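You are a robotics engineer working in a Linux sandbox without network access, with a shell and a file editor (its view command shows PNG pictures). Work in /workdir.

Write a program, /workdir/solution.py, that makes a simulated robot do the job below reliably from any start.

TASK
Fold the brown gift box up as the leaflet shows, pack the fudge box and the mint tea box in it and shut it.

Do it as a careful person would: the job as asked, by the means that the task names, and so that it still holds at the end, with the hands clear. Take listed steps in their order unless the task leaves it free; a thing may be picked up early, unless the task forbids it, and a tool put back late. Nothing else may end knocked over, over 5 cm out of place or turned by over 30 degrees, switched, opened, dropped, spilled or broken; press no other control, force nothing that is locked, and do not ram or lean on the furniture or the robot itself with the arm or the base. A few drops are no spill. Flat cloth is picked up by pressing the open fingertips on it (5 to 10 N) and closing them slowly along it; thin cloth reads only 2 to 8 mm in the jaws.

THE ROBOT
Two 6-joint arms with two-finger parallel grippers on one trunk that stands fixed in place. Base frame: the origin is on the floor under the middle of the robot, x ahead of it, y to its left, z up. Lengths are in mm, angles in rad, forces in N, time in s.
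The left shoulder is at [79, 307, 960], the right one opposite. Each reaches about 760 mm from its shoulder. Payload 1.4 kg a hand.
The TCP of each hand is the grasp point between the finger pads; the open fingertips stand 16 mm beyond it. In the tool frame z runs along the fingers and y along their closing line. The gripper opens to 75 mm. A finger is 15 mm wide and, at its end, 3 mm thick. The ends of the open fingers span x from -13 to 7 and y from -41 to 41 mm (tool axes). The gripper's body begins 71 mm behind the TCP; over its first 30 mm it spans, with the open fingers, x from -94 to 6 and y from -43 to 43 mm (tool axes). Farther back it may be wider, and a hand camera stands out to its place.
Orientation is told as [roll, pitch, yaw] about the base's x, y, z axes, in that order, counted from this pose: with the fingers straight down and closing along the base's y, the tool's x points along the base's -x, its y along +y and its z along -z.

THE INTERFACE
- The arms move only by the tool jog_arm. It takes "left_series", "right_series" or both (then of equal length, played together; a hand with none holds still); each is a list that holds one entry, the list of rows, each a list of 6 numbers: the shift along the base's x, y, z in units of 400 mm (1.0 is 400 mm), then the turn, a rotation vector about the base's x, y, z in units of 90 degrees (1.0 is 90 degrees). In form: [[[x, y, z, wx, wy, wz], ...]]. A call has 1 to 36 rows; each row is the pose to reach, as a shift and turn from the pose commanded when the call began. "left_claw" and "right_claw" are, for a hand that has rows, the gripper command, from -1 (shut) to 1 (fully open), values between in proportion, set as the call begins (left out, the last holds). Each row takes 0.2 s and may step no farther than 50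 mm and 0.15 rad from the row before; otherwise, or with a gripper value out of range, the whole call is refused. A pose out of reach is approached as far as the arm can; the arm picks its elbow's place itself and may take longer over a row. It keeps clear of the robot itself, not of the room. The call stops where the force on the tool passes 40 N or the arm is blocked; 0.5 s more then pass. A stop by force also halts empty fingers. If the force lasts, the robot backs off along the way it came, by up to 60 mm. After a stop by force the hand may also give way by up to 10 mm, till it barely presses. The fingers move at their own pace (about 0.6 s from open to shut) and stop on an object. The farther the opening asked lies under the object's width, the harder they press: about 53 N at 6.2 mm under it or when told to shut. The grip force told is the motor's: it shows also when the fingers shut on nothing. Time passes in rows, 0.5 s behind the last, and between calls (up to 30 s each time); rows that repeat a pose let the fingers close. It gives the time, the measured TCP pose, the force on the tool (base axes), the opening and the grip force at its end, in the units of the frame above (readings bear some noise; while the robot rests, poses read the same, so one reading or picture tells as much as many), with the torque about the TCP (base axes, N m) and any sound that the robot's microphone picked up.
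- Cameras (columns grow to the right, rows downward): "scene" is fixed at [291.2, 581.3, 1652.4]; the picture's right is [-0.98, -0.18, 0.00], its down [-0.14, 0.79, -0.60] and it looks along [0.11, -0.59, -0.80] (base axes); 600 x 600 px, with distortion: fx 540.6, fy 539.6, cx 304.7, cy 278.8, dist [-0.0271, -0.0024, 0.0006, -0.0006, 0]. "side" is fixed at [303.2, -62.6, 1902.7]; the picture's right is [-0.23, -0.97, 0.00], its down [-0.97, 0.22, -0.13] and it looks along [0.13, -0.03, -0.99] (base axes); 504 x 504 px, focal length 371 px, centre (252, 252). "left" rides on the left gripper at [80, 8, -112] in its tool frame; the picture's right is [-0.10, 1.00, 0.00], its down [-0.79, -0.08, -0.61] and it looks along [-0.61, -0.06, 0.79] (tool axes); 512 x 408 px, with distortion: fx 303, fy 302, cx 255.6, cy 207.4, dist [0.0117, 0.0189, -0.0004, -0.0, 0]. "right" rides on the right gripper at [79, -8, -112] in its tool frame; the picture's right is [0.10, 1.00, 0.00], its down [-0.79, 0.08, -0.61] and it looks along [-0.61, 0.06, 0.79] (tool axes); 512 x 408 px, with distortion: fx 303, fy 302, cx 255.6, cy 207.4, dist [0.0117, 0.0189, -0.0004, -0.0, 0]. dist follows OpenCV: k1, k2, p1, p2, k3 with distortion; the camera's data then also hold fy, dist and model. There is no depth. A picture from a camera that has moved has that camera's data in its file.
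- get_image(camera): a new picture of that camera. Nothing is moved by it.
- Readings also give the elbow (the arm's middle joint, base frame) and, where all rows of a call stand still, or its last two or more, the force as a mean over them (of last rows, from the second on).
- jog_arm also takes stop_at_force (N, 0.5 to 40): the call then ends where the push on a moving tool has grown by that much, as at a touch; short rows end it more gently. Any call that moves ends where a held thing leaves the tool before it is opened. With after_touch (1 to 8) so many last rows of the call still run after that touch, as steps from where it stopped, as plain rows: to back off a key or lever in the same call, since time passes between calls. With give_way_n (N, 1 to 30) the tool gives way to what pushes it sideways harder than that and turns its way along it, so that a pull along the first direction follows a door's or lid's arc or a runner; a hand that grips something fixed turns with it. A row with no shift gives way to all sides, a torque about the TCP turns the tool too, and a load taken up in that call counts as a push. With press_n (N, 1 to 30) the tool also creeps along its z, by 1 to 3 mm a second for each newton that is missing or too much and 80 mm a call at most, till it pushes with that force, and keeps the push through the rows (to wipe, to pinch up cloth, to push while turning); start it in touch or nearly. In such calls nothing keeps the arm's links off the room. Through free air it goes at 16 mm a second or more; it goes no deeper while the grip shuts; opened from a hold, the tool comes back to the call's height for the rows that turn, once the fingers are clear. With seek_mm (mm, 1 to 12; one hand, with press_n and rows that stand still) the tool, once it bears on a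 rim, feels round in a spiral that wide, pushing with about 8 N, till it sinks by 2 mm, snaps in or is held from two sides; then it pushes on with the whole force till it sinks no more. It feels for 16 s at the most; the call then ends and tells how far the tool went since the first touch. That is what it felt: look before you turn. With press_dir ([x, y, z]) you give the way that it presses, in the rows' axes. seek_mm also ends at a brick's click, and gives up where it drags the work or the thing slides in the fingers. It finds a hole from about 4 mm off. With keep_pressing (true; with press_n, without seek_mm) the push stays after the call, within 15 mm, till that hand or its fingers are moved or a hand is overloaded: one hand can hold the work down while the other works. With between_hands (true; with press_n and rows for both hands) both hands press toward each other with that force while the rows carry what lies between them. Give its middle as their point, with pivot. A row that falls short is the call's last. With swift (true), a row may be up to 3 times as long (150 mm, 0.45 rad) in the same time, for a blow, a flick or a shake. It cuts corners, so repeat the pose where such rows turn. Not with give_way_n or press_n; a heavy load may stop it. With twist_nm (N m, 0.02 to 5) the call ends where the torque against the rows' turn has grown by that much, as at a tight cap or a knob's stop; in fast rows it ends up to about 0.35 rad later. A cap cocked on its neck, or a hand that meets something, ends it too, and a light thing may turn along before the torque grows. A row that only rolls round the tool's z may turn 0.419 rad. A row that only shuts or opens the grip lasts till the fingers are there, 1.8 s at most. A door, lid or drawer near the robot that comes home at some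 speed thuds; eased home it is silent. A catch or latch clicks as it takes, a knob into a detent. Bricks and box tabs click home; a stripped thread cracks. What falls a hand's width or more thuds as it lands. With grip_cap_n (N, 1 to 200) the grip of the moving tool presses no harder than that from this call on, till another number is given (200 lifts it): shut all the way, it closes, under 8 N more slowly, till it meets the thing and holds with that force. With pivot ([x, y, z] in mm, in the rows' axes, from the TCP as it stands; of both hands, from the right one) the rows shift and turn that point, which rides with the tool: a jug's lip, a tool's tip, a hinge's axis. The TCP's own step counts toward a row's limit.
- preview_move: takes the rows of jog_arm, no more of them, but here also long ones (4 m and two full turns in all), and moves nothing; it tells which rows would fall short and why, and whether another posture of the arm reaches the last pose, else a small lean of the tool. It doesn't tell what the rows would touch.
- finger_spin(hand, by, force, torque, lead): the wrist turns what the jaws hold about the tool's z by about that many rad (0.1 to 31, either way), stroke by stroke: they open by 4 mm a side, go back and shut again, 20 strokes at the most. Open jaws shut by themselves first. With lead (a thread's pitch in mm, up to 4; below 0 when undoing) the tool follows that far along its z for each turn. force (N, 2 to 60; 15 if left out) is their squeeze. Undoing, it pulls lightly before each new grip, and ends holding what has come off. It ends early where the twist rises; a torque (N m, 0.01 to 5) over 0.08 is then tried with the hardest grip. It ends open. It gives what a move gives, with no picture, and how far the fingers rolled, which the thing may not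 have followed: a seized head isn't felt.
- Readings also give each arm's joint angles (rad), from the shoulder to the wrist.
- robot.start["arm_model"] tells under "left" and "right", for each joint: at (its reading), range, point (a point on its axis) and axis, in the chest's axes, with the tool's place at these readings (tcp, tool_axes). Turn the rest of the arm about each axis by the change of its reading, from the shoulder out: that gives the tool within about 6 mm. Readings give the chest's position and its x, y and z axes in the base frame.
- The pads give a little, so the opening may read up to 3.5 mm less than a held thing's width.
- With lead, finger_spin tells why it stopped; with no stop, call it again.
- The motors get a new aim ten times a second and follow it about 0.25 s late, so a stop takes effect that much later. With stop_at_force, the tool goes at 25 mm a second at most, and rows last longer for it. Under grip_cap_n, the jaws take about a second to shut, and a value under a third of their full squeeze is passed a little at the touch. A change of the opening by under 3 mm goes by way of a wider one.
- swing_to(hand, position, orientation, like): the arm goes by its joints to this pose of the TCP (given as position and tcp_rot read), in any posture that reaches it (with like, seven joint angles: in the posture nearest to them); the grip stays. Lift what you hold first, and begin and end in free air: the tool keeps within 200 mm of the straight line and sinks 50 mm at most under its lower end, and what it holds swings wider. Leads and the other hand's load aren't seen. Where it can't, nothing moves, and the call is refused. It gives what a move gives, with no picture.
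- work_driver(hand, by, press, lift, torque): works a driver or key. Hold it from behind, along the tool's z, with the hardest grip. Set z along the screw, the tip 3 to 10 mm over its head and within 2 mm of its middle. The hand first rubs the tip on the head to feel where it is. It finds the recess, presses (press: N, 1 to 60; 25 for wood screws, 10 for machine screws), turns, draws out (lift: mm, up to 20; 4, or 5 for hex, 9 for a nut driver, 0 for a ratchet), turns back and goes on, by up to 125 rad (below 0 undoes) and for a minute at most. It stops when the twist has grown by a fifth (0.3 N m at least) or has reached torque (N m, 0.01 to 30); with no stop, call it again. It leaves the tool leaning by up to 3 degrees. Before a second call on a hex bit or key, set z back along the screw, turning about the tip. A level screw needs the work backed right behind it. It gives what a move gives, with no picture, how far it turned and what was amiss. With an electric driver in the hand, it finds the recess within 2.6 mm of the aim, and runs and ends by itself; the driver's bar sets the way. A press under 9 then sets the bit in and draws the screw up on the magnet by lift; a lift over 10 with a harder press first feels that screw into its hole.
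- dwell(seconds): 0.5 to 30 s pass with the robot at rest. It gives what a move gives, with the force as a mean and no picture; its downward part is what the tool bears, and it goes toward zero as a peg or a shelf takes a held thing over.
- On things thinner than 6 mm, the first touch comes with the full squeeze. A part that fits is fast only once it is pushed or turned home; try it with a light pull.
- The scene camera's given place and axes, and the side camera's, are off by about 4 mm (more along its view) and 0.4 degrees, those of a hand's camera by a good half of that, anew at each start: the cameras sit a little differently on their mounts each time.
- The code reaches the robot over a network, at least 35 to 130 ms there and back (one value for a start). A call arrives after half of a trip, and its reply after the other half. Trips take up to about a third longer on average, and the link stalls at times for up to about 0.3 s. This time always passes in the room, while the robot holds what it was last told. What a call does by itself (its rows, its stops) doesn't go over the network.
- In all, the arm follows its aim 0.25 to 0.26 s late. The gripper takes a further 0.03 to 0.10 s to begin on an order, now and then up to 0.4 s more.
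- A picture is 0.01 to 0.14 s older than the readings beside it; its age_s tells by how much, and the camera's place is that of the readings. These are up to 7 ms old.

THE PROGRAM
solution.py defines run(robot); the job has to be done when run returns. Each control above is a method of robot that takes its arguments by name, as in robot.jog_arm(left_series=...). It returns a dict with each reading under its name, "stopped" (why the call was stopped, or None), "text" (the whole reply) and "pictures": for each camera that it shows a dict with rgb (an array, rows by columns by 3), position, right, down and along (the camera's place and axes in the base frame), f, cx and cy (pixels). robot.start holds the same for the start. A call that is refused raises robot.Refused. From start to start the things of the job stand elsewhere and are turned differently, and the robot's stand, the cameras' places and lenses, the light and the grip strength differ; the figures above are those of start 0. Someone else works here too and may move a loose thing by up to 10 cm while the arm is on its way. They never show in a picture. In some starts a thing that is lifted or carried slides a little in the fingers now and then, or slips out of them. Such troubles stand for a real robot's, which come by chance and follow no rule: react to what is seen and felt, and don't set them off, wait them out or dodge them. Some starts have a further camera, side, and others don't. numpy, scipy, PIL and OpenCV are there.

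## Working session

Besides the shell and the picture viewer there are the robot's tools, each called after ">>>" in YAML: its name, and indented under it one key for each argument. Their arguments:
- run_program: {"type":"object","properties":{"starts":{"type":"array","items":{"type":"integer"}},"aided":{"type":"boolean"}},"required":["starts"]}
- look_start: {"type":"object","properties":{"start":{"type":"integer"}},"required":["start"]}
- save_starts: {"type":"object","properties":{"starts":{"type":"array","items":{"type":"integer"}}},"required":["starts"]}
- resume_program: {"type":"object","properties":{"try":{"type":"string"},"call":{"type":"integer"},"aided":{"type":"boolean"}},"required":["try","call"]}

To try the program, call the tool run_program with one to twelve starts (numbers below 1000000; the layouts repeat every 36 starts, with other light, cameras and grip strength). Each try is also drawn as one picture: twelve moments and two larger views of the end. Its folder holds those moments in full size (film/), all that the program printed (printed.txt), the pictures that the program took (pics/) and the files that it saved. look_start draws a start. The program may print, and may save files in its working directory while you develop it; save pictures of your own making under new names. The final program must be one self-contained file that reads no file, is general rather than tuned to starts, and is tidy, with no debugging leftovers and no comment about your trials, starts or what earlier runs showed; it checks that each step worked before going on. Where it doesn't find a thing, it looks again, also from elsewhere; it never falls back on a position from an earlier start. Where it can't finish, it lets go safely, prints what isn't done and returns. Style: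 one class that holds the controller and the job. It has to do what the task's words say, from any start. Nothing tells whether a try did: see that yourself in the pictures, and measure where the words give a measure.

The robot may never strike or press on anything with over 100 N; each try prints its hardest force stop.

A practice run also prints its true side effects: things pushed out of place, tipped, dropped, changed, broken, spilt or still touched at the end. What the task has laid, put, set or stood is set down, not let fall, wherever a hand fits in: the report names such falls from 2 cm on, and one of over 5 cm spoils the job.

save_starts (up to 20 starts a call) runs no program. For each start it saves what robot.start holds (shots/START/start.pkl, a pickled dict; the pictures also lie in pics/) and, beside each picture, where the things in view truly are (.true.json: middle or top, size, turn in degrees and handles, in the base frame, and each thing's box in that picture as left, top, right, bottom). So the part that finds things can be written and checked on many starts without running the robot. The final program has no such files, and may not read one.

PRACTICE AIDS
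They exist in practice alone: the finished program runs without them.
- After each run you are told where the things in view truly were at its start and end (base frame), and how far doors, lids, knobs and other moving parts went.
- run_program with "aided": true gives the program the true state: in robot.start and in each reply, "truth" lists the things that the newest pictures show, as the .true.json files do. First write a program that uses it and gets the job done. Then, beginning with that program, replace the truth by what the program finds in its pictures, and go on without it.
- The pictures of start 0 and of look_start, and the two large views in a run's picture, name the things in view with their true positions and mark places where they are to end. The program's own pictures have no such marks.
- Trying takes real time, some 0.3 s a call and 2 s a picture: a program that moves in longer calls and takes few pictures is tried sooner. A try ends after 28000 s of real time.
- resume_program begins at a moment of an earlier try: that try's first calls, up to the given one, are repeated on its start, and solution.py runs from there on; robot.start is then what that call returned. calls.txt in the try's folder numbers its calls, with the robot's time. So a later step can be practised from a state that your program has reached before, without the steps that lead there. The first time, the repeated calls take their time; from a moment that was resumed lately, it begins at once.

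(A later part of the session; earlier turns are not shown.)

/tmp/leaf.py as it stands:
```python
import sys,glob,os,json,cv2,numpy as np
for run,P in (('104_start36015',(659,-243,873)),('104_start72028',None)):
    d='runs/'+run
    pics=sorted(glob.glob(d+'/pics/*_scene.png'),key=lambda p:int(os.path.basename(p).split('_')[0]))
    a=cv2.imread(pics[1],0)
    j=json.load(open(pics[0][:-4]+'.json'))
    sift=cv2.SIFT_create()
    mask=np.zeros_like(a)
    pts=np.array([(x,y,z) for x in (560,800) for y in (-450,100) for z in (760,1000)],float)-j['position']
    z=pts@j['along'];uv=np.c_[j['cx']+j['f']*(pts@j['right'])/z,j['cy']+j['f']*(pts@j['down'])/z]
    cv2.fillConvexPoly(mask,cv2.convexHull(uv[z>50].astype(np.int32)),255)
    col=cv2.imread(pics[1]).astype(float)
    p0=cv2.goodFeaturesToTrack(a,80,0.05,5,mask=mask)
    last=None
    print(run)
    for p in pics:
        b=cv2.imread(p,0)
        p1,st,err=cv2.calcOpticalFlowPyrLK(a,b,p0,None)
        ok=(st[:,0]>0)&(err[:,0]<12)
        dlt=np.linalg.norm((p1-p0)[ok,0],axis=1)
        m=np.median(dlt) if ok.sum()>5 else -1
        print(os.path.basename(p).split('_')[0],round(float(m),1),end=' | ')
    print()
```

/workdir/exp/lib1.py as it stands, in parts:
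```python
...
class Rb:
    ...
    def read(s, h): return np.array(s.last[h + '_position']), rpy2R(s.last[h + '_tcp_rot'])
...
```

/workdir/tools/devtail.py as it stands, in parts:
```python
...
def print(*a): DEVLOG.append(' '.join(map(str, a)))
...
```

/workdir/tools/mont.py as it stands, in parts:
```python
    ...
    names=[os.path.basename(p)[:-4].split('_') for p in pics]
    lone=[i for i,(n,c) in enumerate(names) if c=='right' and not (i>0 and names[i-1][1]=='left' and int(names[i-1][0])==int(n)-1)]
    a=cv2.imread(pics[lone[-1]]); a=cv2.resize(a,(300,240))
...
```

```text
truly, parts that move: brown gift box left inner wall turns from 90 (shut) to 0 (open) degrees: 0 at the start, 0 to 133.3 on the way, 100.4 at the end; brown gift box left wall top turns from 90 (shut) to 0 (open) degrees: 0 at the start, -0.6 to 80.2 on the way, 78.9 at the end; brown gift box left front ear turns from 90 (shut) to 0 (open) degrees: -0 at the start, -22.5 to 160.2 on the way, 89.6 at the end; brown gift box left outer wall turns from 90 (shut) to 0 (open) degrees: 0 at the start, -0.2 to 90.5 on the way, 89.7 at the end; brown gift box right inner wall turns from 90 (shut) to 0 (open) degrees: 0 at the start, 0 to 133.4 on the way, 100.8 at the end; brown gift box left back ear turns from 90 (shut) to 0 (open) degrees: 0 at the start, -16.4 to 151.6 on the way, 89.6 at the end; brown gift box right wall top turns from 90 (shut) to 0 (open) degrees: 0 at the start, -0.2 to 80.7 on the way, 78.5 at the end; brown gift box right back ear turns from 90 (shut) to 0 (open) degrees: 0 at the start, -20.1 to 151.1 on the way, 89.6 at the end
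The gift box is packed and shut.

start 168: the program ran to its end; ended at 841 s after 562 calls; force stops 0; side effects: none; picture: runs/105_start168/film.png
truly, at the start (base frame, mm): brown gift box middle [344.0, 164.0, 741.0], turned -85.0 degrees; fudge box middle [515.0, 403.0, 750.0], turned -86.0 degrees; brown gift box inside top [348.0, 165.0, 743.0], turned -85.0 degrees; mint tea box middle [340.0, -226.0, 750.0], turned 142.0 degrees; brown gift box right front ear middle [261.0, 27.0, 741.0], turned to -0.0 degrees (shut 90.0, open 0.0); brown gift box right wall top middle [360.0, -7.0, 741.0], turned to 0.0 degrees (shut 90.0, open 0.0); brown gift box right inner wall middle [363.0, -42.0, 741.0], turned to 0.0 degrees (shut 90.0, open 0.0); brown gift box right outer wall middle [357.0, 29.0, 741.0], turned to 0.0 degrees (shut 90.0, open 0.0); brown gift box front wall middle [248.0, 155.0, 741.0], turned to 0.0 degrees (shut 90.0, open 0.0); brown gift box right back ear middle [451.0, 45.0, 741.0], turned to 0.0 degrees (shut 90.0, open 0.0); brown gift box left inner wall middle [325.0, 371.0, 741.0], turned to 0.0 degrees (shut 90.0, open 0.0); brown gift box back wall middle [440.0, 173.0, 741.0], turned to -0.0 degrees (shut 90.0, open 0.0); brown gift box left wall top middle [328.0, 336.0, 741.0], turned to 0.0 degrees (shut 90.0, open 0.0); brown gift box right lid wing middle [547.0, 67.0, 741.0], turned to 0.0 degrees (shut 90.0, open 0.0); brown gift box left front ear middle [237.0, 284.0, 741.0], turned to -0.0 degrees (shut 90.0, open 0.0); brown gift box left outer wall middle [331.0, 300.0, 741.0], turned to 0.0 degrees (shut 90.0, open 0.0)
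truly, at the end (base frame, mm): brown gift box middle [403.0, -10.0, 741.0], turned -93.0 degrees; brown gift box right wall top middle [398.0, -110.0, 807.0], turned to 79.2 degrees (shut 90.0, open 0.0); brown gift box left wall top middle [408.0, 90.0, 807.0], turned to 78.7 degrees (shut 90.0, open 0.0); brown gift box right outer wall middle [398.0, -113.0, 774.0], turned to 89.7 degrees (shut 90.0, open 0.0); brown gift box right front ear middle [361.0, -108.0, 774.0], turned to 89.6 degrees (shut 90.0, open 0.0); brown gift box right inner wall middle [398.0, -106.0, 776.0], turned to 100.1 degrees (shut 90.0, open 0.0); brown gift box right lid wing middle [399.0, -100.0, 780.0], turned to 94.6 degrees (shut 90.0, open 0.0); brown gift box left outer wall middle [408.0, 93.0, 774.0], turned to 89.7 degrees (shut 90.0, open 0.0); brown gift box left inner wall middle [408.0, 86.0, 776.0], turned to 100.6 degrees (shut 90.0, open 0.0); brown gift box left lid wing middle [407.0, 80.0, 780.0], turned to 94.4 degrees (shut 90.0, open 0.0); brown gift box lid middle [403.0, -10.0, 804.0], turned to 90.9 degrees (shut 90.0, open 0.0); box leaflet middle [719.0, -228.0, 873.0], turned -89.0 degrees; brown gift box tuck flap middle [342.0, -7.0, 773.0], turned to 88.6 degrees (shut 90.0, open 0.0); brown gift box front wall middle [337.0, -7.0, 774.0], turned to 86.8 degrees (shut 90.0, open 0.0); brown gift box back wall middle [466.0, -13.0, 774.0], turned to 91.2 degrees (shut 90.0, open 0.0)
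truly, parts that move: brown gift box right front ear turns from 90 (shut) to 0 (open) degrees: -0 at the start, -27.9 to 159.5 on the way, 89.6 at the end; brown gift box right wall top turns from 90 (shut) to 0 (open) degrees: 0 at the start, -0.2 to 80.7 on the way, 79.2 at the end; brown gift box right inner wall turns from 90 (shut) to 0 (open) degrees: 0 at the start, 0 to 128 on the way, 100.1 at the end; brown gift box right outer wall turns from 90 (shut) to 0 (open) degrees: 0 at the start, -0.2 to 90.9 on the way, 89.7 at the end; brown gift box front wall turns from 90 (shut) to 0 (open) degrees: 0 at the start, 0 to 146.9 on the way, 86.8 at the end; brown gift box right back ear turns from 90 (shut) to 0 (open) degrees: 0 at the start, -20.5 to 144.5 on the way, 89.5 at the end; brown gift box left inner wall turns from 90 (shut) to 0 (open) degrees: 0 at the start, 0 to 130 on the way, 100.6 at the end; brown gift box back wall turns from 90 (shut) to 0 (open) degrees: -0 at the start, -0.1 to 145 on the way, 91.2 at the end
The gift box is packed and shut.

start 144: the program ran to its end; ended at 876 s after 593 calls; force stops 0; side effects: none; picture: runs/105_start144/film.png
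truly, at the start (base frame, mm): brown gift box middle [412.0, -100.0, 741.0], turned -86.0 degrees; fudge box middle [576.0, 158.0, 750.0], turned 102.0 degrees; brown gift box inside top [416.0, -99.0, 743.0], turned -86.0 degrees; mint tea box middle [464.0, -472.0, 750.0], turned 11.0 degrees; brown gift box right front ear middle [325.0, -234.0, 741.0], turned to -0.0 degrees (shut 90.0, open 0.0); brown gift box right outer wall middle [421.0, -235.0, 741.0], turned to 0.0 degrees (shut 90.0, open 0.0); brown gift box right wall top middle [423.0, -271.0, 741.0], turned to 0.0 degrees (shut 90.0, open 0.0); brown gift box front wall middle [316.0, -106.0, 741.0], turned to 0.0 degrees (shut 90.0, open 0.0); brown gift box right inner wall middle [426.0, -306.0, 741.0], turned to 0.0 degrees (shut 90.0, open 0.0); brown gift box right back ear middle [515.0, -222.0, 741.0], turned to 0.0 degrees (shut 90.0, open 0.0); brown gift box back wall middle [508.0, -93.0, 741.0], turned to -0.0 degrees (shut 90.0, open 0.0); brown gift box left front ear middle [308.0, 22.0, 741.0], turned to -0.0 degrees (shut 90.0, open 0.0); brown gift box left inner wall middle [398.0, 107.0, 741.0], turned to 0.0 degrees (shut 90.0, open 0.0); brown gift box left outer wall middle [403.0, 36.0, 741.0], turned to 0.0 degrees (shut 90.0, open 0.0); brown gift box right lid wing middle [612.0, -203.0, 741.0], turned to 0.0 degrees (shut 90.0, open 0.0); brown gift box left wall top middle [400.0, 72.0, 741.0], turned to 0.0 degrees (shut 90.0, open 0.0)
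truly, at the end (base frame, mm): brown gift box middle [416.0, -6.0, 741.0], turned -89.0 degrees; brown gift box left wall top middle [415.0, 94.0, 807.0], turned to 78.5 degrees (shut 90.0, open 0.0); brown gift box right wall top middle [417.0, -106.0, 807.0], turned to 78.2 degrees (shut 90.0, open 0.0); brown gift box left outer wall middle [415.0, 98.0, 774.0], turned to 89.7 degrees (shut 90.0, open 0.0); brown gift box left front ear middle [378.0, 94.0, 774.0], turned to 89.6 degrees (shut 90.0, open 0.0); brown gift box right front ear middle [380.0, -106.0, 774.0], turned to 89.6 degrees (shut 90.0, open 0.0); brown gift box right outer wall middle [417.0, -109.0, 774.0], turned to 89.7 degrees (shut 90.0, open 0.0); brown gift box left inner wall middle [415.0, 91.0, 776.0], turned to 100.7 degrees (shut 90.0, open 0.0); brown gift box right inner wall middle [417.0, -102.0, 776.0], turned to 101.1 degrees (shut 90.0, open 0.0); brown gift box lid middle [416.0, -6.0, 804.0], turned to 90.9 degrees (shut 90.0, open 0.0); box leaflet middle [739.0, -442.0, 873.0], turned -107.0 degrees; brown gift box front wall middle [350.0, -7.0, 774.0], turned to 87.0 degrees (shut 90.0, open 0.0); brown gift box tuck flap middle [355.0, -7.0, 773.0], turned to 88.6 degrees (shut 90.0, open 0.0); brown gift box back wall middle [479.0, -5.0, 774.0], turned to 91.2 degrees (shut 90.0, open 0.0)
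truly, parts that move: brown gift box right front ear turns from 90 (shut) to 0 (open) degrees: -0 at the start, -25.7 to 160.3 on the way, 89.6 at the end; brown gift box right outer wall turns from 90 (shut) to 0 (open) degrees: 0 at the start, -0.1 to 90.7 on the way, 89.7 at the end; brown gift box right wall top turns from 90 (shut) to 0 (open) degrees: 0 at the start, -0.2 to 80.6 on the way, 78.2 at the end; brown gift box front wall turns from 90 (shut) to 0 (open) degrees: 0 at the start, 0 to 145.7 on the way, 87 at the end; brown gift box right inner wall turns from 90 (shut) to 0 (open) degrees: 0 at the start, 0 to 132.1 on the way, 101.1 at the end; brown gift box right back ear turns from 90 (shut) to 0 (open) degrees: 0 at the start, -7.6 to 156.6 on the way, 89.6 at the end; brown gift box back wall turns from 90 (shut) to 0 (open) degrees: -0 at the start, -0.1 to 144.6 on the way, 91.2 at the end; brown gift box left front ear turns from 90 (shut) to 0 (open) degrees: -0 at the start, -25.7 to 159.8 on the way, 89.6 at the end
Trouble in the step "lay the blank in reach": the fudge box is no longer where it was.
The gift box is packed and shut.

start 145: the program ran to its end; ended at 833 s after 572 calls; force stops 1, the hardest at 40 N; side effects: none; picture: runs/105_start145/film.png
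truly, at the start (base frame, mm): brown gift box middle [330.0, -16.0, 741.0], turned -78.0 degrees; fudge box middle [536.0, 290.0, 750.0], turned -54.0 degrees; brown gift box inside top [334.0, -15.0, 743.0], turned -78.0 degrees; mint tea box middle [236.0, -504.0, 750.0], turned 99.0 degrees; brown gift box left inner wall middle [287.0, 187.0, 741.0], turned to 0.0 degrees (shut 90.0, open 0.0); brown gift box left wall top middle [294.0, 153.0, 741.0], turned to 0.0 degrees (shut 90.0, open 0.0); brown gift box left outer wall middle [302.0, 117.0, 741.0], turned to 0.0 degrees (shut 90.0, open 0.0); brown gift box left back ear middle [397.0, 130.0, 741.0], turned to 0.0 degrees (shut 90.0, open 0.0); box leaflet middle [639.0, -415.0, 873.0], turned -95.0 degrees; brown gift box right inner wall middle [373.0, -218.0, 741.0], turned to 0.0 degrees (shut 90.0, open 0.0); brown gift box left front ear middle [210.0, 91.0, 741.0], turned to -0.0 degrees (shut 90.0, open 0.0); brown gift box left lid wing middle [494.0, 138.0, 741.0], turned to 0.0 degrees (shut 90.0, open 0.0); brown gift box right wall top middle [365.0, -184.0, 741.0], turned to 0.0 degrees (shut 90.0, open 0.0)
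truly, at the end (base frame, mm): brown gift box middle [410.0, 0.0, 741.0], turned -89.0 degrees; brown gift box right wall top middle [412.0, -100.0, 807.0], turned to 79.1 degrees (shut 90.0, open 0.0); brown gift box left wall top middle [409.0, 100.0, 807.0], turned to 78.9 degrees (shut 90.0, open 0.0); box leaflet middle [639.0, -415.0, 873.0], turned -95.0 degrees; brown gift box right outer wall middle [412.0, -103.0, 774.0], turned to 89.7 degrees (shut 90.0, open 0.0); brown gift box right inner wall middle [412.0, -96.0, 776.0], turned to 100.1 degrees (shut 90.0, open 0.0); brown gift box left outer wall middle [409.0, 104.0, 774.0], turned to 89.7 degrees (shut 90.0, open 0.0); brown gift box left inner wall middle [409.0, 97.0, 776.0], turned to 100.3 degrees (shut 90.0, open 0.0); brown gift box left lid wing middle [409.0, 88.0, 780.0], turned to 100.8 degrees (shut 90.0, open 0.0); brown gift box lid middle [411.0, 0.0, 804.0], turned to 90.9 degrees (shut 90.0, open 0.0); brown gift box front wall middle [345.0, -1.0, 774.0], turned to 87.1 degrees (shut 90.0, open 0.0); brown gift box tuck flap middle [349.0, -1.0, 773.0], turned to 88.6 degrees (shut 90.0, open 0.0); brown gift box back wall middle [474.0, 1.0, 774.0], turned to 91.2 degrees (shut 90.0, open 0.0)
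truly, parts that move: brown gift box left inner wall turns from 90 (shut) to 0 (open) degrees: 0 at the start, 0 to 132.6 on the way, 100.3 at the end; brown gift box left wall top turns from 90 (shut) to 0 (open) degrees: 0 at the start, -0.2 to 80.2 on the way, 78.9 at the end; brown gift box left outer wall turns from 90 (shut) to 0 (open) degrees: 0 at the start, -0.2 to 90.6 on the way, 89.7 at the end; brown gift box left back ear turns from 90 (shut) to 0 (open) degrees: 0 at the start, -15.9 to 151.3 on the way, 89.6 at the end; brown gift box right inner wall turns from 90 (shut) to 0 (open) degrees: 0 at the start, 0 to 127.4 on the way, 100.1 at the end; brown gift box left front ear turns from 90 (shut) to 0 (open) degrees: -0 at the start, -22.7 to 165.6 on the way, 89.6 at the end; brown gift box left lid wing turns from 90 (shut) to 0 (open) degrees: 0 at the start, -3.8 to 172 on the way, 100.8 at the end; brown gift box right wall top turns from 90 (shut) to 0 (open) degrees: 0 at the start, -0.9 to 81 on the way, 79.1 at the end
The gift box is packed and shut.

start 146: the program ran to its end; ended at 835 s after 571 calls; force stops 1, the hardest at 40 N; side effects: none; picture: runs/105_start146/film.png
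truly, at the start (base frame, mm): brown gift box middle [289.0, 25.0, 741.0], turned -86.0 degrees; fudge box middle [356.0, 313.0, 750.0], turned 157.0 degrees; brown gift box inside top [293.0, 25.0, 743.0], turned -86.0 degrees; mint tea box middle [397.0, -330.0, 750.0], turned -53.0 degrees; brown gift box right outer wall middle [299.0, -111.0, 741.0], turned to 0.0 degrees (shut 90.0, open 0.0); brown gift box right wall top middle [302.0, -147.0, 741.0], turned to 0.0 degrees (shut 90.0, open 0.0); brown gift box left back ear middle [374.0, 160.0, 741.0], turned to 0.0 degrees (shut 90.0, open 0.0); brown gift box right inner wall middle [304.0, -182.0, 741.0], turned to 0.0 degrees (shut 90.0, open 0.0); brown gift box left wall top middle [276.0, 196.0, 741.0], turned to 0.0 degrees (shut 90.0, open 0.0); brown gift box left inner wall middle [273.0, 231.0, 741.0], turned to 0.0 degrees (shut 90.0, open 0.0); brown gift box left outer wall middle [279.0, 160.0, 741.0], turned to 0.0 degrees (shut 90.0, open 0.0); brown gift box right back ear middle [393.0, -96.0, 741.0], turned to 0.0 degrees (shut 90.0, open 0.0); brown gift box right front ear middle [204.0, -111.0, 741.0], turned to -0.0 degrees (shut 90.0, open 0.0); brown gift box left lid wing middle [472.0, 155.0, 741.0], turned to 0.0 degrees (shut 90.0, open 0.0); brown gift box left front ear middle [184.0, 146.0, 741.0], turned to -0.0 degrees (shut 90.0, open 0.0); brown gift box back wall middle [385.0, 32.0, 741.0], turned to -0.0 degrees (shut 90.0, open 0.0)
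truly, at the end (base frame, mm): brown gift box middle [421.0, -1.0, 741.0], turned -93.0 degrees; brown gift box left wall top middle [426.0, 99.0, 807.0], turned to 79.5 degrees (shut 90.0, open 0.0); brown gift box right wall top middle [415.0, -101.0, 807.0], turned to 88.7 degrees (shut 90.0, open 0.0); brown gift box left outer wall middle [426.0, 102.0, 774.0], turned to 89.7 degrees (shut 90.0, open 0.0); brown gift box right outer wall middle [415.0, -104.0, 774.0], turned to 89.6 degrees (shut 90.0, open 0.0); brown gift box left inner wall middle [426.0, 95.0, 776.0], turned to 99.8 degrees (shut 90.0, open 0.0); brown gift box right inner wall middle [415.0, -97.0, 775.0], turned to 90.7 degrees (shut 90.0, open 0.0); brown gift box right lid wing middle [416.0, -91.0, 780.0], turned to 94.6 degrees (shut 90.0, open 0.0); box leaflet middle [700.0, -357.0, 873.0], turned -91.0 degrees; brown gift box lid middle [421.0, -1.0, 804.0], turned to 90.9 degrees (shut 90.0, open 0.0); brown gift box front wall middle [355.0, 3.0, 774.0], turned to 87.5 degrees (shut 90.0, open 0.0); brown gift box tuck flap middle [359.0, 2.0, 773.0], turned to 88.6 degrees (shut 90.0, open 0.0); brown gift box back wall middle [484.0, -4.0, 774.0], turned to 91.2 degrees (shut 90.0, open 0.0)
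truly, parts that move: brown gift box right outer wall turns from 90 (shut) to 0 (open) degrees: 0 at the start, -0.2 to 90.9 on the way, 89.6 at the end; brown gift box right wall top turns from 90 (shut) to 0 (open) degrees: 0 at the start, -0.3 to 90.5 on the way, 88.7 at the end; brown gift box left back ear turns from 90 (shut) to 0 (open) degrees: 0 at the start, -16.8 to 148.8 on the way, 89.5 at the end; brown gift box right inner wall turns from 90 (shut) to 0 (open) degrees: 0 at the start, 0 to 103.9 on the way, 90.7 at the end; brown gift box left wall top turns from 90 (shut) to 0 (open) degrees: 0 at the start, 0 to 81 on the way, 79.5 at the end; brown gift box left inner wall turns from 90 (shut) to 0 (open) degrees: 0 at the start, 0 to 130.1 on the way, 99.8 at the end; brown gift box left outer wall turns from 90 (shut) to 0 (open) degrees: 0 at the start, -0.2 to 90.5 on the way, 89.7 at the end; brown gift box right back ear turns from 90 (shut) to 0 (open) degrees: 0 at the start, -8.2 to 147.1 on the way, 89.6 at the end
The gift box is packed and shut.

start 150: the program ran to its end; ended at 859 s after 601 calls; force stops 0; side effects: none; picture: runs/105_start150/film.png
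truly, at the start (base frame, mm): brown gift box middle [432.0, 9.0, 741.0], turned -91.0 degrees; fudge box middle [459.0, 365.0, 750.0], turned 72.0 degrees; brown gift box inside top [436.0, 9.0, 743.0], turned -91.0 degrees; mint tea box middle [497.0, -298.0, 750.0], turned 76.0 degrees; brown gift box right front ear middle [334.0, -118.0, 741.0], turned to -0.0 degrees (shut 90.0, open 0.0); brown gift box left front ear middle [339.0, 140.0, 741.0], turned to -0.0 degrees (shut 90.0, open 0.0); brown gift box left wall top middle [435.0, 181.0, 741.0], turned to 0.0 degrees (shut 90.0, open 0.0); brown gift box left inner wall middle [436.0, 216.0, 741.0], turned to 0.0 degrees (shut 90.0, open 0.0); brown gift box left outer wall middle [434.0, 145.0, 741.0], turned to 0.0 degrees (shut 90.0, open 0.0); brown gift box front wall middle [335.0, 11.0, 741.0], turned to 0.0 degrees (shut 90.0, open 0.0); brown gift box right outer wall middle [429.0, -127.0, 741.0], turned to 0.0 degrees (shut 90.0, open 0.0); brown gift box right wall top middle [428.0, -163.0, 741.0], turned to 0.0 degrees (shut 90.0, open 0.0); brown gift box right inner wall middle [428.0, -198.0, 741.0], turned to 0.0 degrees (shut 90.0, open 0.0); brown gift box left back ear middle [529.0, 136.0, 741.0], turned to 0.0 degrees (shut 90.0, open 0.0); brown gift box right back ear middle [524.0, -121.0, 741.0], turned to 0.0 degrees (shut 90.0, open 0.0); brown gift box back wall middle [528.0, 7.0, 741.0], turned to -0.0 degrees (shut 90.0, open 0.0)
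truly, at the end (base frame, mm): brown gift box middle [390.0, -5.0, 741.0], turned -94.0 degrees; brown gift box right wall top middle [384.0, -105.0, 807.0], turned to 78.9 degrees (shut 90.0, open 0.0); brown gift box left wall top middle [396.0, 95.0, 807.0], turned to 79.2 degrees (shut 90.0, open 0.0); brown gift box right outer wall middle [383.0, -109.0, 774.0], turned to 89.7 degrees (shut 90.0, open 0.0); brown gift box right front ear middle [346.0, -103.0, 775.0], turned to 89.6 degrees (shut 90.0, open 0.0); brown gift box right inner wall middle [384.0, -102.0, 776.0], turned to 100.4 degrees (shut 90.0, open 0.0); brown gift box left front ear middle [358.0, 97.0, 775.0], turned to 89.6 degrees (shut 90.0, open 0.0); brown gift box left outer wall middle [396.0, 98.0, 774.0], turned to 89.7 degrees (shut 90.0, open 0.0); brown gift box left inner wall middle [396.0, 91.0, 776.0], turned to 100.1 degrees (shut 90.0, open 0.0); brown gift box left lid wing middle [395.0, 85.0, 780.0], turned to 93.4 degrees (shut 90.0, open 0.0); brown gift box lid middle [390.0, -5.0, 804.0], turned to 90.9 degrees (shut 90.0, open 0.0); box leaflet middle [729.0, -324.0, 873.0], turned -103.0 degrees; brown gift box tuck flap middle [328.0, -2.0, 773.0], turned to 88.6 degrees (shut 90.0, open 0.0); brown gift box back wall middle [453.0, -9.0, 774.0], turned to 91.2 degrees (shut 90.0, open 0.0); brown gift box front wall middle [323.0, -1.0, 774.0], turned to 85.5 degrees (shut 90.0, open 0.0)
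truly, parts that move: brown gift box right front ear turns from 90 (shut) to 0 (open) degrees: -0 at the start, -22.6 to 159.7 on the way, 89.6 at the end; brown gift box left front ear turns from 90 (shut) to 0 (open) degrees: -0 at the start, -22.6 to 160.2 on the way, 89.6 at the end; brown gift box left wall top turns from 90 (shut) to 0 (open) degrees: 0 at the start, -0.2 to 80.6 on the way, 79.2 at the end; brown gift box left inner wall turns from 90 (shut) to 0 (open) degrees: 0 at the start, 0 to 136.2 on the way, 100.1 at the end; brown gift box left outer wall turns from 90 (shut) to 0 (open) degrees: 0 at the start, -0.2 to 90.5 on the way, 89.7 at the end; brown gift box front wall turns from 90 (shut) to 0 (open) degrees: 0 at the start, 0 to 144.7 on the way, 85.5 at the end; brown gift box right outer wall turns from 90 (shut) to 0 (open) degrees: 0 at the start, -0.1 to 90.9 on the way, 89.7 at the end; brown gift box right wall top turns from 90 (shut) to 0 (open) degrees: 0 at the start, -1.2 to 80.5 on the way, 78.9 at the end
The gift box is packed and shut.

start 166: the program ran to its end; ended at 830 s after 559 calls; force stops 1, the hardest at 40 N; side effects: none; picture: runs/105_start166/film.png
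truly, at the start (base frame, mm): brown gift box middle [447.0, 117.0, 741.0], turned -78.0 degrees; fudge box middle [509.0, 391.0, 750.0], turned -144.0 degrees; brown gift box inside top [451.0, 118.0, 743.0], turned -78.0 degrees; mint tea box middle [273.0, -235.0, 750.0], turned 61.0 degrees; brown gift box right front ear middle [380.0, -28.0, 741.0], turned to -0.0 degrees (shut 90.0, open 0.0); brown gift box front wall middle [353.0, 97.0, 741.0], turned to 0.0 degrees (shut 90.0, open 0.0); brown gift box right outer wall middle [474.0, -16.0, 741.0], turned to 0.0 degrees (shut 90.0, open 0.0); brown gift box right wall top middle [482.0, -51.0, 741.0], turned to 0.0 degrees (shut 90.0, open 0.0); brown gift box right inner wall middle [489.0, -86.0, 741.0], turned to 0.0 degrees (shut 90.0, open 0.0); brown gift box left front ear middle [327.0, 224.0, 741.0], turned to -0.0 degrees (shut 90.0, open 0.0); brown gift box left inner wall middle [405.0, 320.0, 741.0], turned to 0.0 degrees (shut 90.0, open 0.0); brown gift box right back ear middle [566.0, 10.0, 741.0], turned to 0.0 degrees (shut 90.0, open 0.0); brown gift box left outer wall middle [419.0, 250.0, 741.0], turned to 0.0 degrees (shut 90.0, open 0.0); brown gift box back wall middle [541.0, 137.0, 741.0], turned to -0.0 degrees (shut 90.0, open 0.0); brown gift box left wall top middle [412.0, 285.0, 741.0], turned to 0.0 degrees (shut 90.0, open 0.0); brown gift box left back ear middle [514.0, 262.0, 741.0], turned to 0.0 degrees (shut 90.0, open 0.0)
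truly, at the end (base frame, mm): brown gift box middle [400.0, -1.0, 741.0], turned -92.0 degrees; brown gift box right wall top middle [396.0, -102.0, 807.0], turned to 80.1 degrees (shut 90.0, open 0.0); brown gift box left wall top middle [404.0, 99.0, 807.0], turned to 78.9 degrees (shut 90.0, open 0.0); brown gift box right outer wall middle [396.0, -105.0, 774.0], turned to 89.7 degrees (shut 90.0, open 0.0); brown gift box right front ear middle [359.0, -100.0, 775.0], turned to 89.6 degrees (shut 90.0, open 0.0); brown gift box right inner wall middle [397.0, -98.0, 776.0], turned to 99.2 degrees (shut 90.0, open 0.0); brown gift box left front ear middle [367.0, 100.0, 775.0], turned to 89.6 degrees (shut 90.0, open 0.0); brown gift box left outer wall middle [404.0, 102.0, 774.0], turned to 89.7 degrees (shut 90.0, open 0.0); brown gift box left inner wall middle [404.0, 95.0, 776.0], turned to 100.4 degrees (shut 90.0, open 0.0); brown gift box lid middle [401.0, -1.0, 804.0], turned to 90.9 degrees (shut 90.0, open 0.0); box leaflet middle [732.0, -260.0, 873.0], turned -93.0 degrees; brown gift box tuck flap middle [339.0, 1.0, 773.0], turned to 88.6 degrees (shut 90.0, open 0.0); brown gift box front wall middle [334.0, 1.0, 774.0], turned to 85.9 degrees (shut 90.0, open 0.0); brown gift box back wall middle [464.0, -4.0, 774.0], turned to 91.2 degrees (shut 90.0, open 0.0)
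truly, parts that move: brown gift box right front ear turns from 90 (shut) to 0 (open) degrees: -0 at the start, -27.9 to 162.7 on the way, 89.6 at the end; brown gift box front wall turns from 90 (shut) to 0 (open) degrees: 0 at the start, 0 to 147.1 on the way, 85.9 at the end; brown gift box right outer wall turns from 90 (shut) to 0 (open) degrees: 0 at the start, -0.2 to 90.7 on the way, 89.7 at the end; brown gift box right wall top turns from 90 (shut) to 0 (open) degrees: 0 at the start, -0.2 to 82.5 on the way, 80.1 at the end; brown gift box right inner wall turns from 90 (shut) to 0 (open) degrees: 0 at the start, 0 to 135.9 on the way, 99.2 at the end; brown gift box left front ear turns from 90 (shut) to 0 (open) degrees: -0 at the start, -27.9 to 159.3 on the way, 89.6 at the end; brown gift box left inner wall turns from 90 (shut) to 0 (open) degrees: 0 at the start, 0 to 133.4 on the way, 100.4 at the end; brown gift box right back ear turns from 90 (shut) to 0 (open) degrees: 0 at the start, -8 to 151 on the way, 89.6 at the end
The gift box is packed and shut.
```

```bash
cd /workdir && cp solution.py /tmp/final_105.py && cp -r src /tmp/src_105 && python3 - <<'E'
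s=open('tools/mont.py').read()
s=s.replace("and int(names[i-1][0])==int(n)-1)]","and int(names[i-1][0])>=int(n)-2)]")
open('tools/mont.py','w').write(s)
E
python3 tools/mont.py 105; sed -i "s/(('104_start36015',(659,-243,873)),('104_start72028',None))/(('105_start231',0),('105_start172',0))/" /tmp/leaf.py; python3 /tmp/leaf.py; sed -i "s/_scene.png/_side.png/" /tmp/leaf.py;  python3 /tmp/leaf.py 2>&1 | tail -5
```

```text
105_start231
000 0.0 | 004 0.0 | 044 0.0 | 049 -1.0 | 072 -1.0 | 097 -1.0 | 122 -1.0 | 146 -1.0 | 161 1.5 | 173 1.5 | 178 1.5 | 184 1.5 | 194 1.5 | 204 1.6 | 216 1.6 | 232 1.5 | 237 1.5 | 245 1.7 | 264 1.7 | 269 1.7 | 285 1.8 | 291 1.8 | 300 1.8 | 306 1.8 | 315 1.8 | 342 2.2 | 347 2.2 | 374 2.0 | 379 2.0 | 390 2.2 | 407 2.0 | 412 2.0 | 441 1.7 | 452 2.0 | 469 1.7 | 474 1.7 | 507 1.7 | 527 1.7 | 547 1.7 | 562 1.7 | 584 1.6 | 589 1.6 | 610 1.6 | 615 1.6 | 663 1.5 | 
105_start172
000 0.0 | 005 0.0 | 046 0.0 | 051 0.0 | 067 0.0 | 083 0.0 | 097 4.2 | 111 4.2 | 126 4.1 | 138 4.1 | 143 4.2 | 149 4.1 | 159 4.2 | 169 4.2 | 181 4.2 | 198 4.2 | 203 4.2 | 211 4.2 | 230 4.3 | 235 4.3 | 251 4.4 | 257 4.4 | 266 4.3 | 272 4.3 | 281 4.4 | 308 4.3 | 313 4.3 | 340 9.6 | 345 9.6 | 356 9.6 | 373 9.6 | 378 9.6 | 400 9.6 | 432 9.6 | 443 9.6 | 459 9.6 | 464 9.6 | 497 9.6 | 517 9.6 | 534 9.6 | 553 9.6 | 573 9.6 | 588 9.4 | 609 9.4 | 614 9.4 | 635 9.3 | 640 9.3 | 689 9.6 | 
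105_start231
000 0.0 | 005 0.0 | 045 0.0 | 050 0.0 | 073 0.9 | 098 1.2 | 123 1.2 | 147 1.2 | 162 1.4 | 174 1.5 | 179 1.5 | 185 1.4 | 195 -1.0 | 205 -1.0 | 217 1.3 | 233 1.5 | 238 1.5 | 246 1.4 | 265 -1.0 | 270 -1.0 | 286 -1.0 | 292 -1.0 | 301 -1.0 | 307 -1.0 | 316 -1.0 | 343 -1.0 | 348 -1.0 | 375 -1.0 | 380 -1.0 | 391 -1.0 | 408 -1.0 | 413 -1.0 | 442 -1.0 | 453 -1.0 | 470 -1.0 | 475 -1.0 | 508 -1.0 | 528 -1.0 | 548 -1.0 | 563 -1.0 | 585 -1.0 | 590 -1.0 | 611 -1.0 | 616 -1.0 | 664 0.9 | 
105_start172
000 0.0 | 006 0.0 | 047 0.0 | 052 0.0 | 068 0.0 | 084 0.0 | 098 2.2 | 112 2.2 | 127 2.1 | 139 2.2 | 144 2.1 | 150 2.1 | 160 2.1 | 170 2.1 | 182 2.2 | 199 2.1 | 204 2.1 | 212 2.3 | 231 2.2 | 236 2.2 | 252 2.0 | 258 1.8 | 267 1.8 | 273 1.7 | 282 1.8 | 309 1.8 | 314 1.8 | 341 4.8 | 346 4.8 | 357 4.8 | 374 4.8 | 379 4.8 | 401 4.9 | 433 4.9 | 444 4.9 | 460 4.9 | 465 4.9 | 498 4.9 | 518 4.9 | 535 4.9 | 554 4.9 | 574 4.9 | 589 4.9 | 610 4.9 | 615 4.9 | 636 4.9 | 641 4.9 | 690 4.9 | 
```

View /workdir/v/m.png

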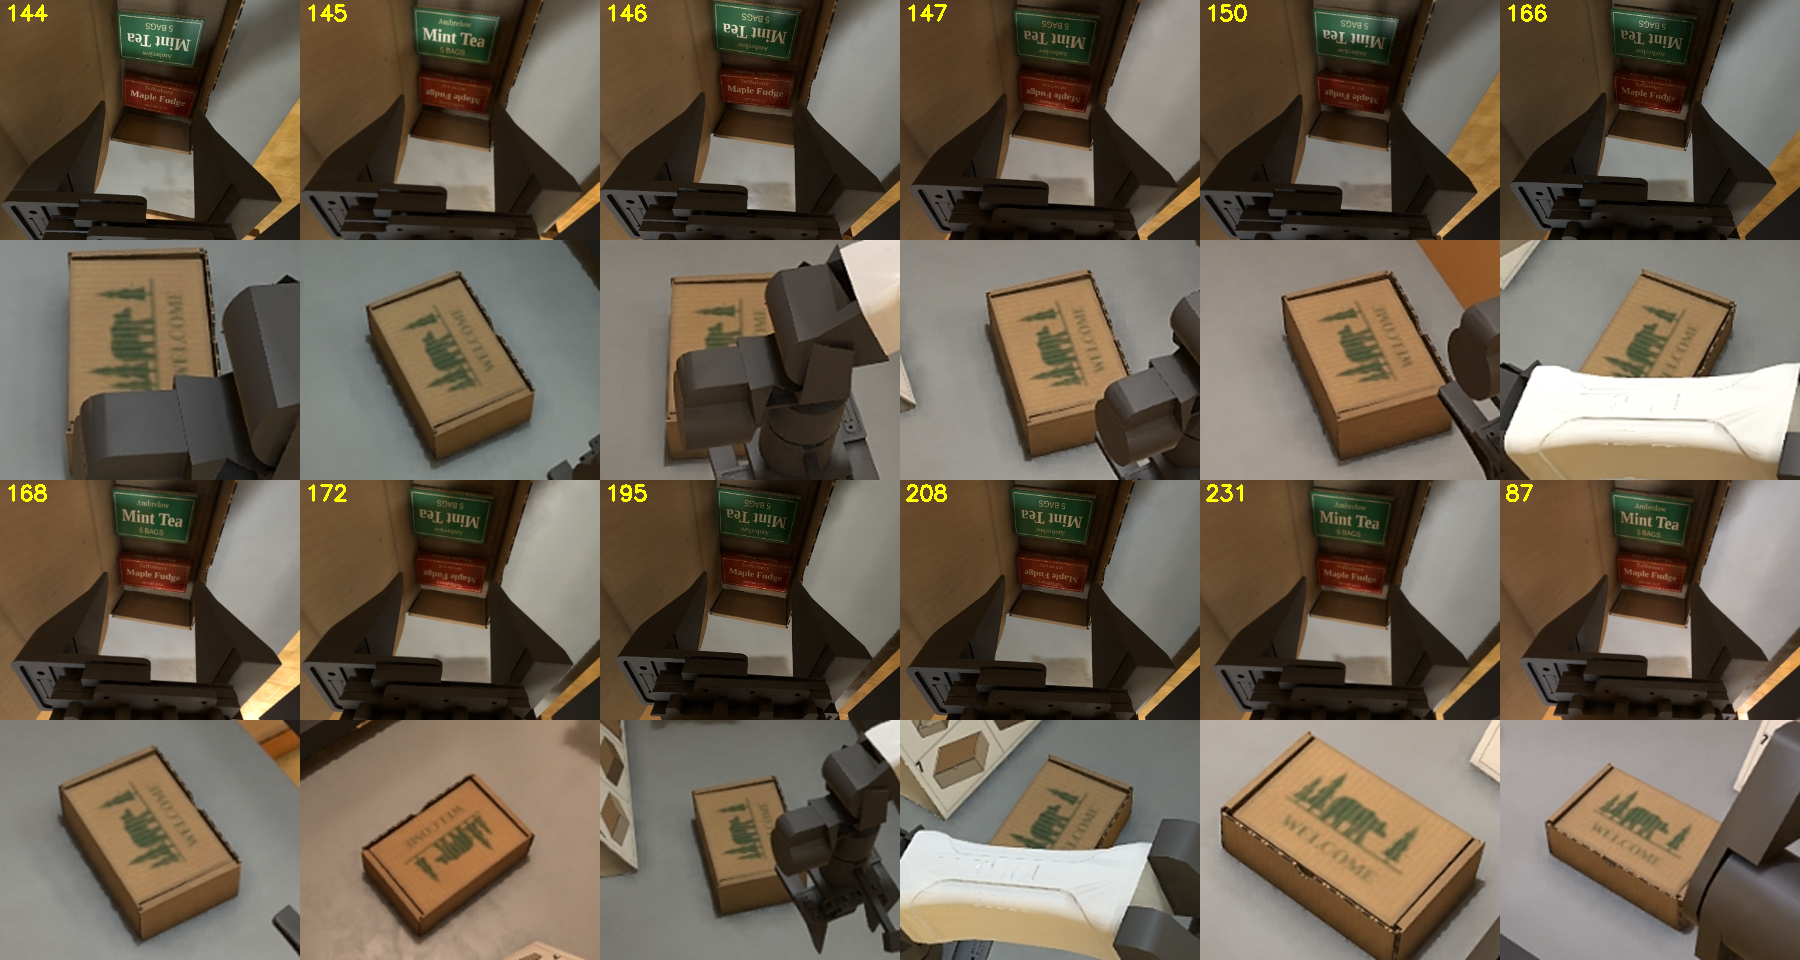

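```bash
cd /workdir && python3 - <<'E'
import cv2,numpy as np,os,glob
d='/workdir/runs/105_start231/pics/'
allp=sorted(os.path.basename(p)[:-4] for p in glob.glob(d+'*.png'))
print([p for p in allp if 45<int(p[:3])<150])
r=[p for p in allp if 51<int(p[:3])<95 and p.endswith('right') and int(p[:3]) not in (71,)]
n=['050_side','073_side','098_side','147_side']+r[:4]
a=[cv2.resize(cv2.imread(d+x+'.png'),(420,380)) for x in n]
for x,t in zip(a,n): cv2.putText(x,t,(5,20),0,0.6,(0,255,255),2)
cv2.imwrite('/workdir/v/m.png',np.vstack([np.hstack(a[:4]),np.hstack(a[4:])]))
import json
for p in allp:
    if 51<int(p[:3])<145 and p.endswith('right'):
        j=json.load(open(d+p+'.json')); print(p,np.round(j['position']),np.round(j['along'],2))
E
```

```text
['047_left', '048_right', '049_scene', '050_side', '055_right', '061_right', '070_left', '071_right', '072_scene', '073_side', '078_right', '080_right', '086_right', '095_left', '096_right', '097_scene', '098_side', '103_right', '105_right', '111_right', '120_left', '121_right', '122_scene', '123_side', '127_right', '130_right', '135_right', '144_left', '145_right', '146_scene', '147_side']
055_right [389. -48. 922.] [ 0.39 -0.7  -0.6 ]
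061_right [ 373. -407.  884.] [ 0.81  0.02 -0.58]
071_right [ 336. -292. 1039.] [ 0.19  0.76 -0.62]
078_right [ 300. -342.  883.] [ 0.94  0.04 -0.35]
080_right [ 309. -407.  882.] [ 0.94  0.01 -0.34]
086_right [ 354. -409.  854.] [ 0.94  0.04 -0.33]
096_right [ 338. -291. 1039.] [ 0.19  0.76 -0.62]
103_right [ 305. -343.  883.] [ 0.93  0.04 -0.35]
105_right [ 313. -405.  883.] [ 0.94  0.01 -0.34]
111_right [ 351. -407.  851.] [ 0.94  0.04 -0.34]
121_right [ 337. -292. 1039.] [ 0.19  0.76 -0.62]
127_right [ 304. -342.  883.] [ 0.94  0.04 -0.35]
130_right [ 313. -405.  883.] [ 0.94  0.   -0.34]
135_right [ 351. -407.  851.] [ 0.94  0.03 -0.35]
```

View /workdir/v/m.png

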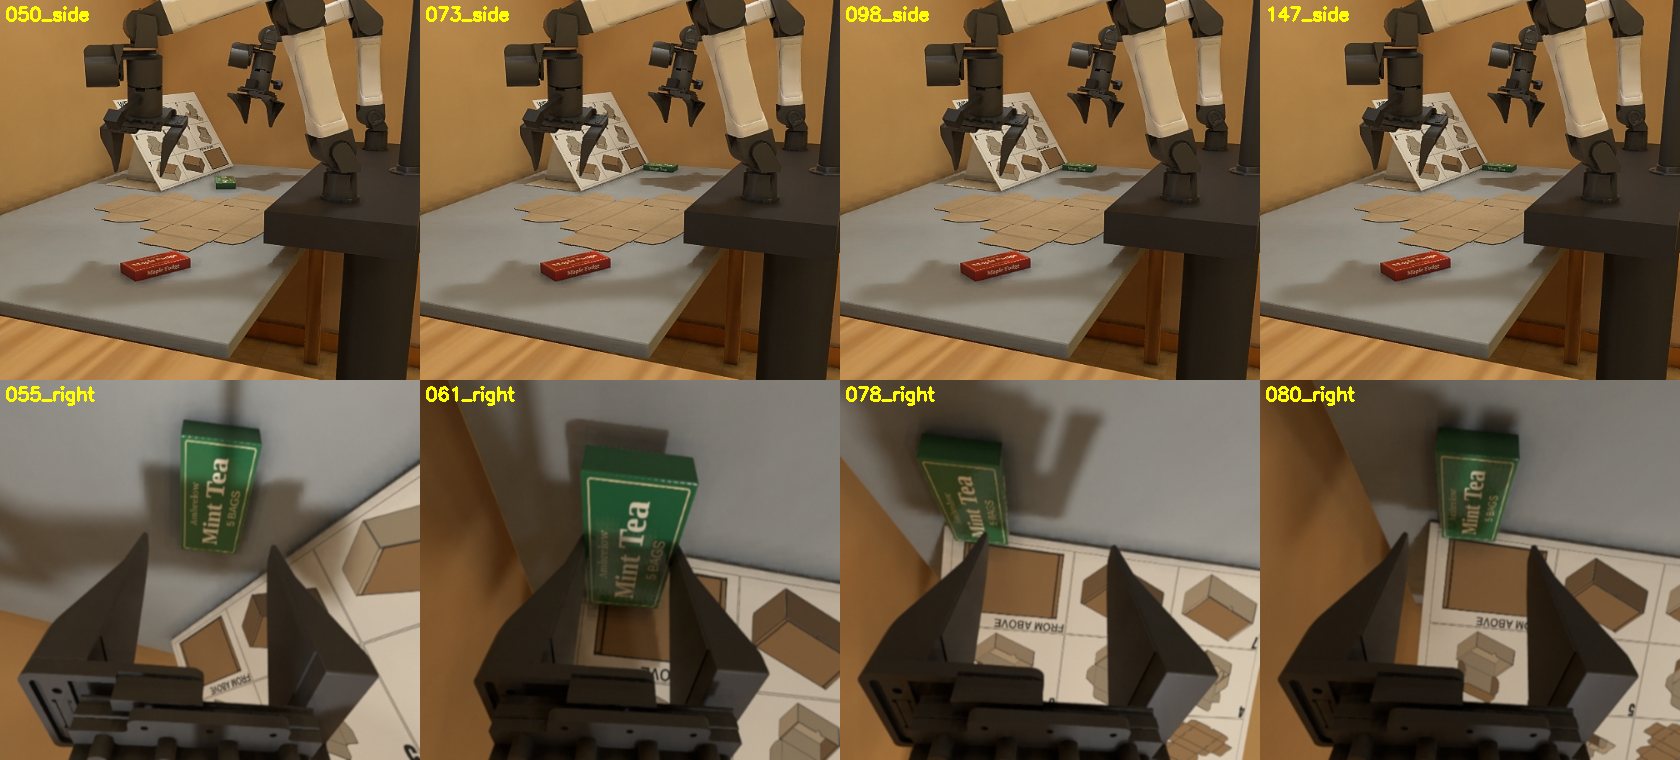

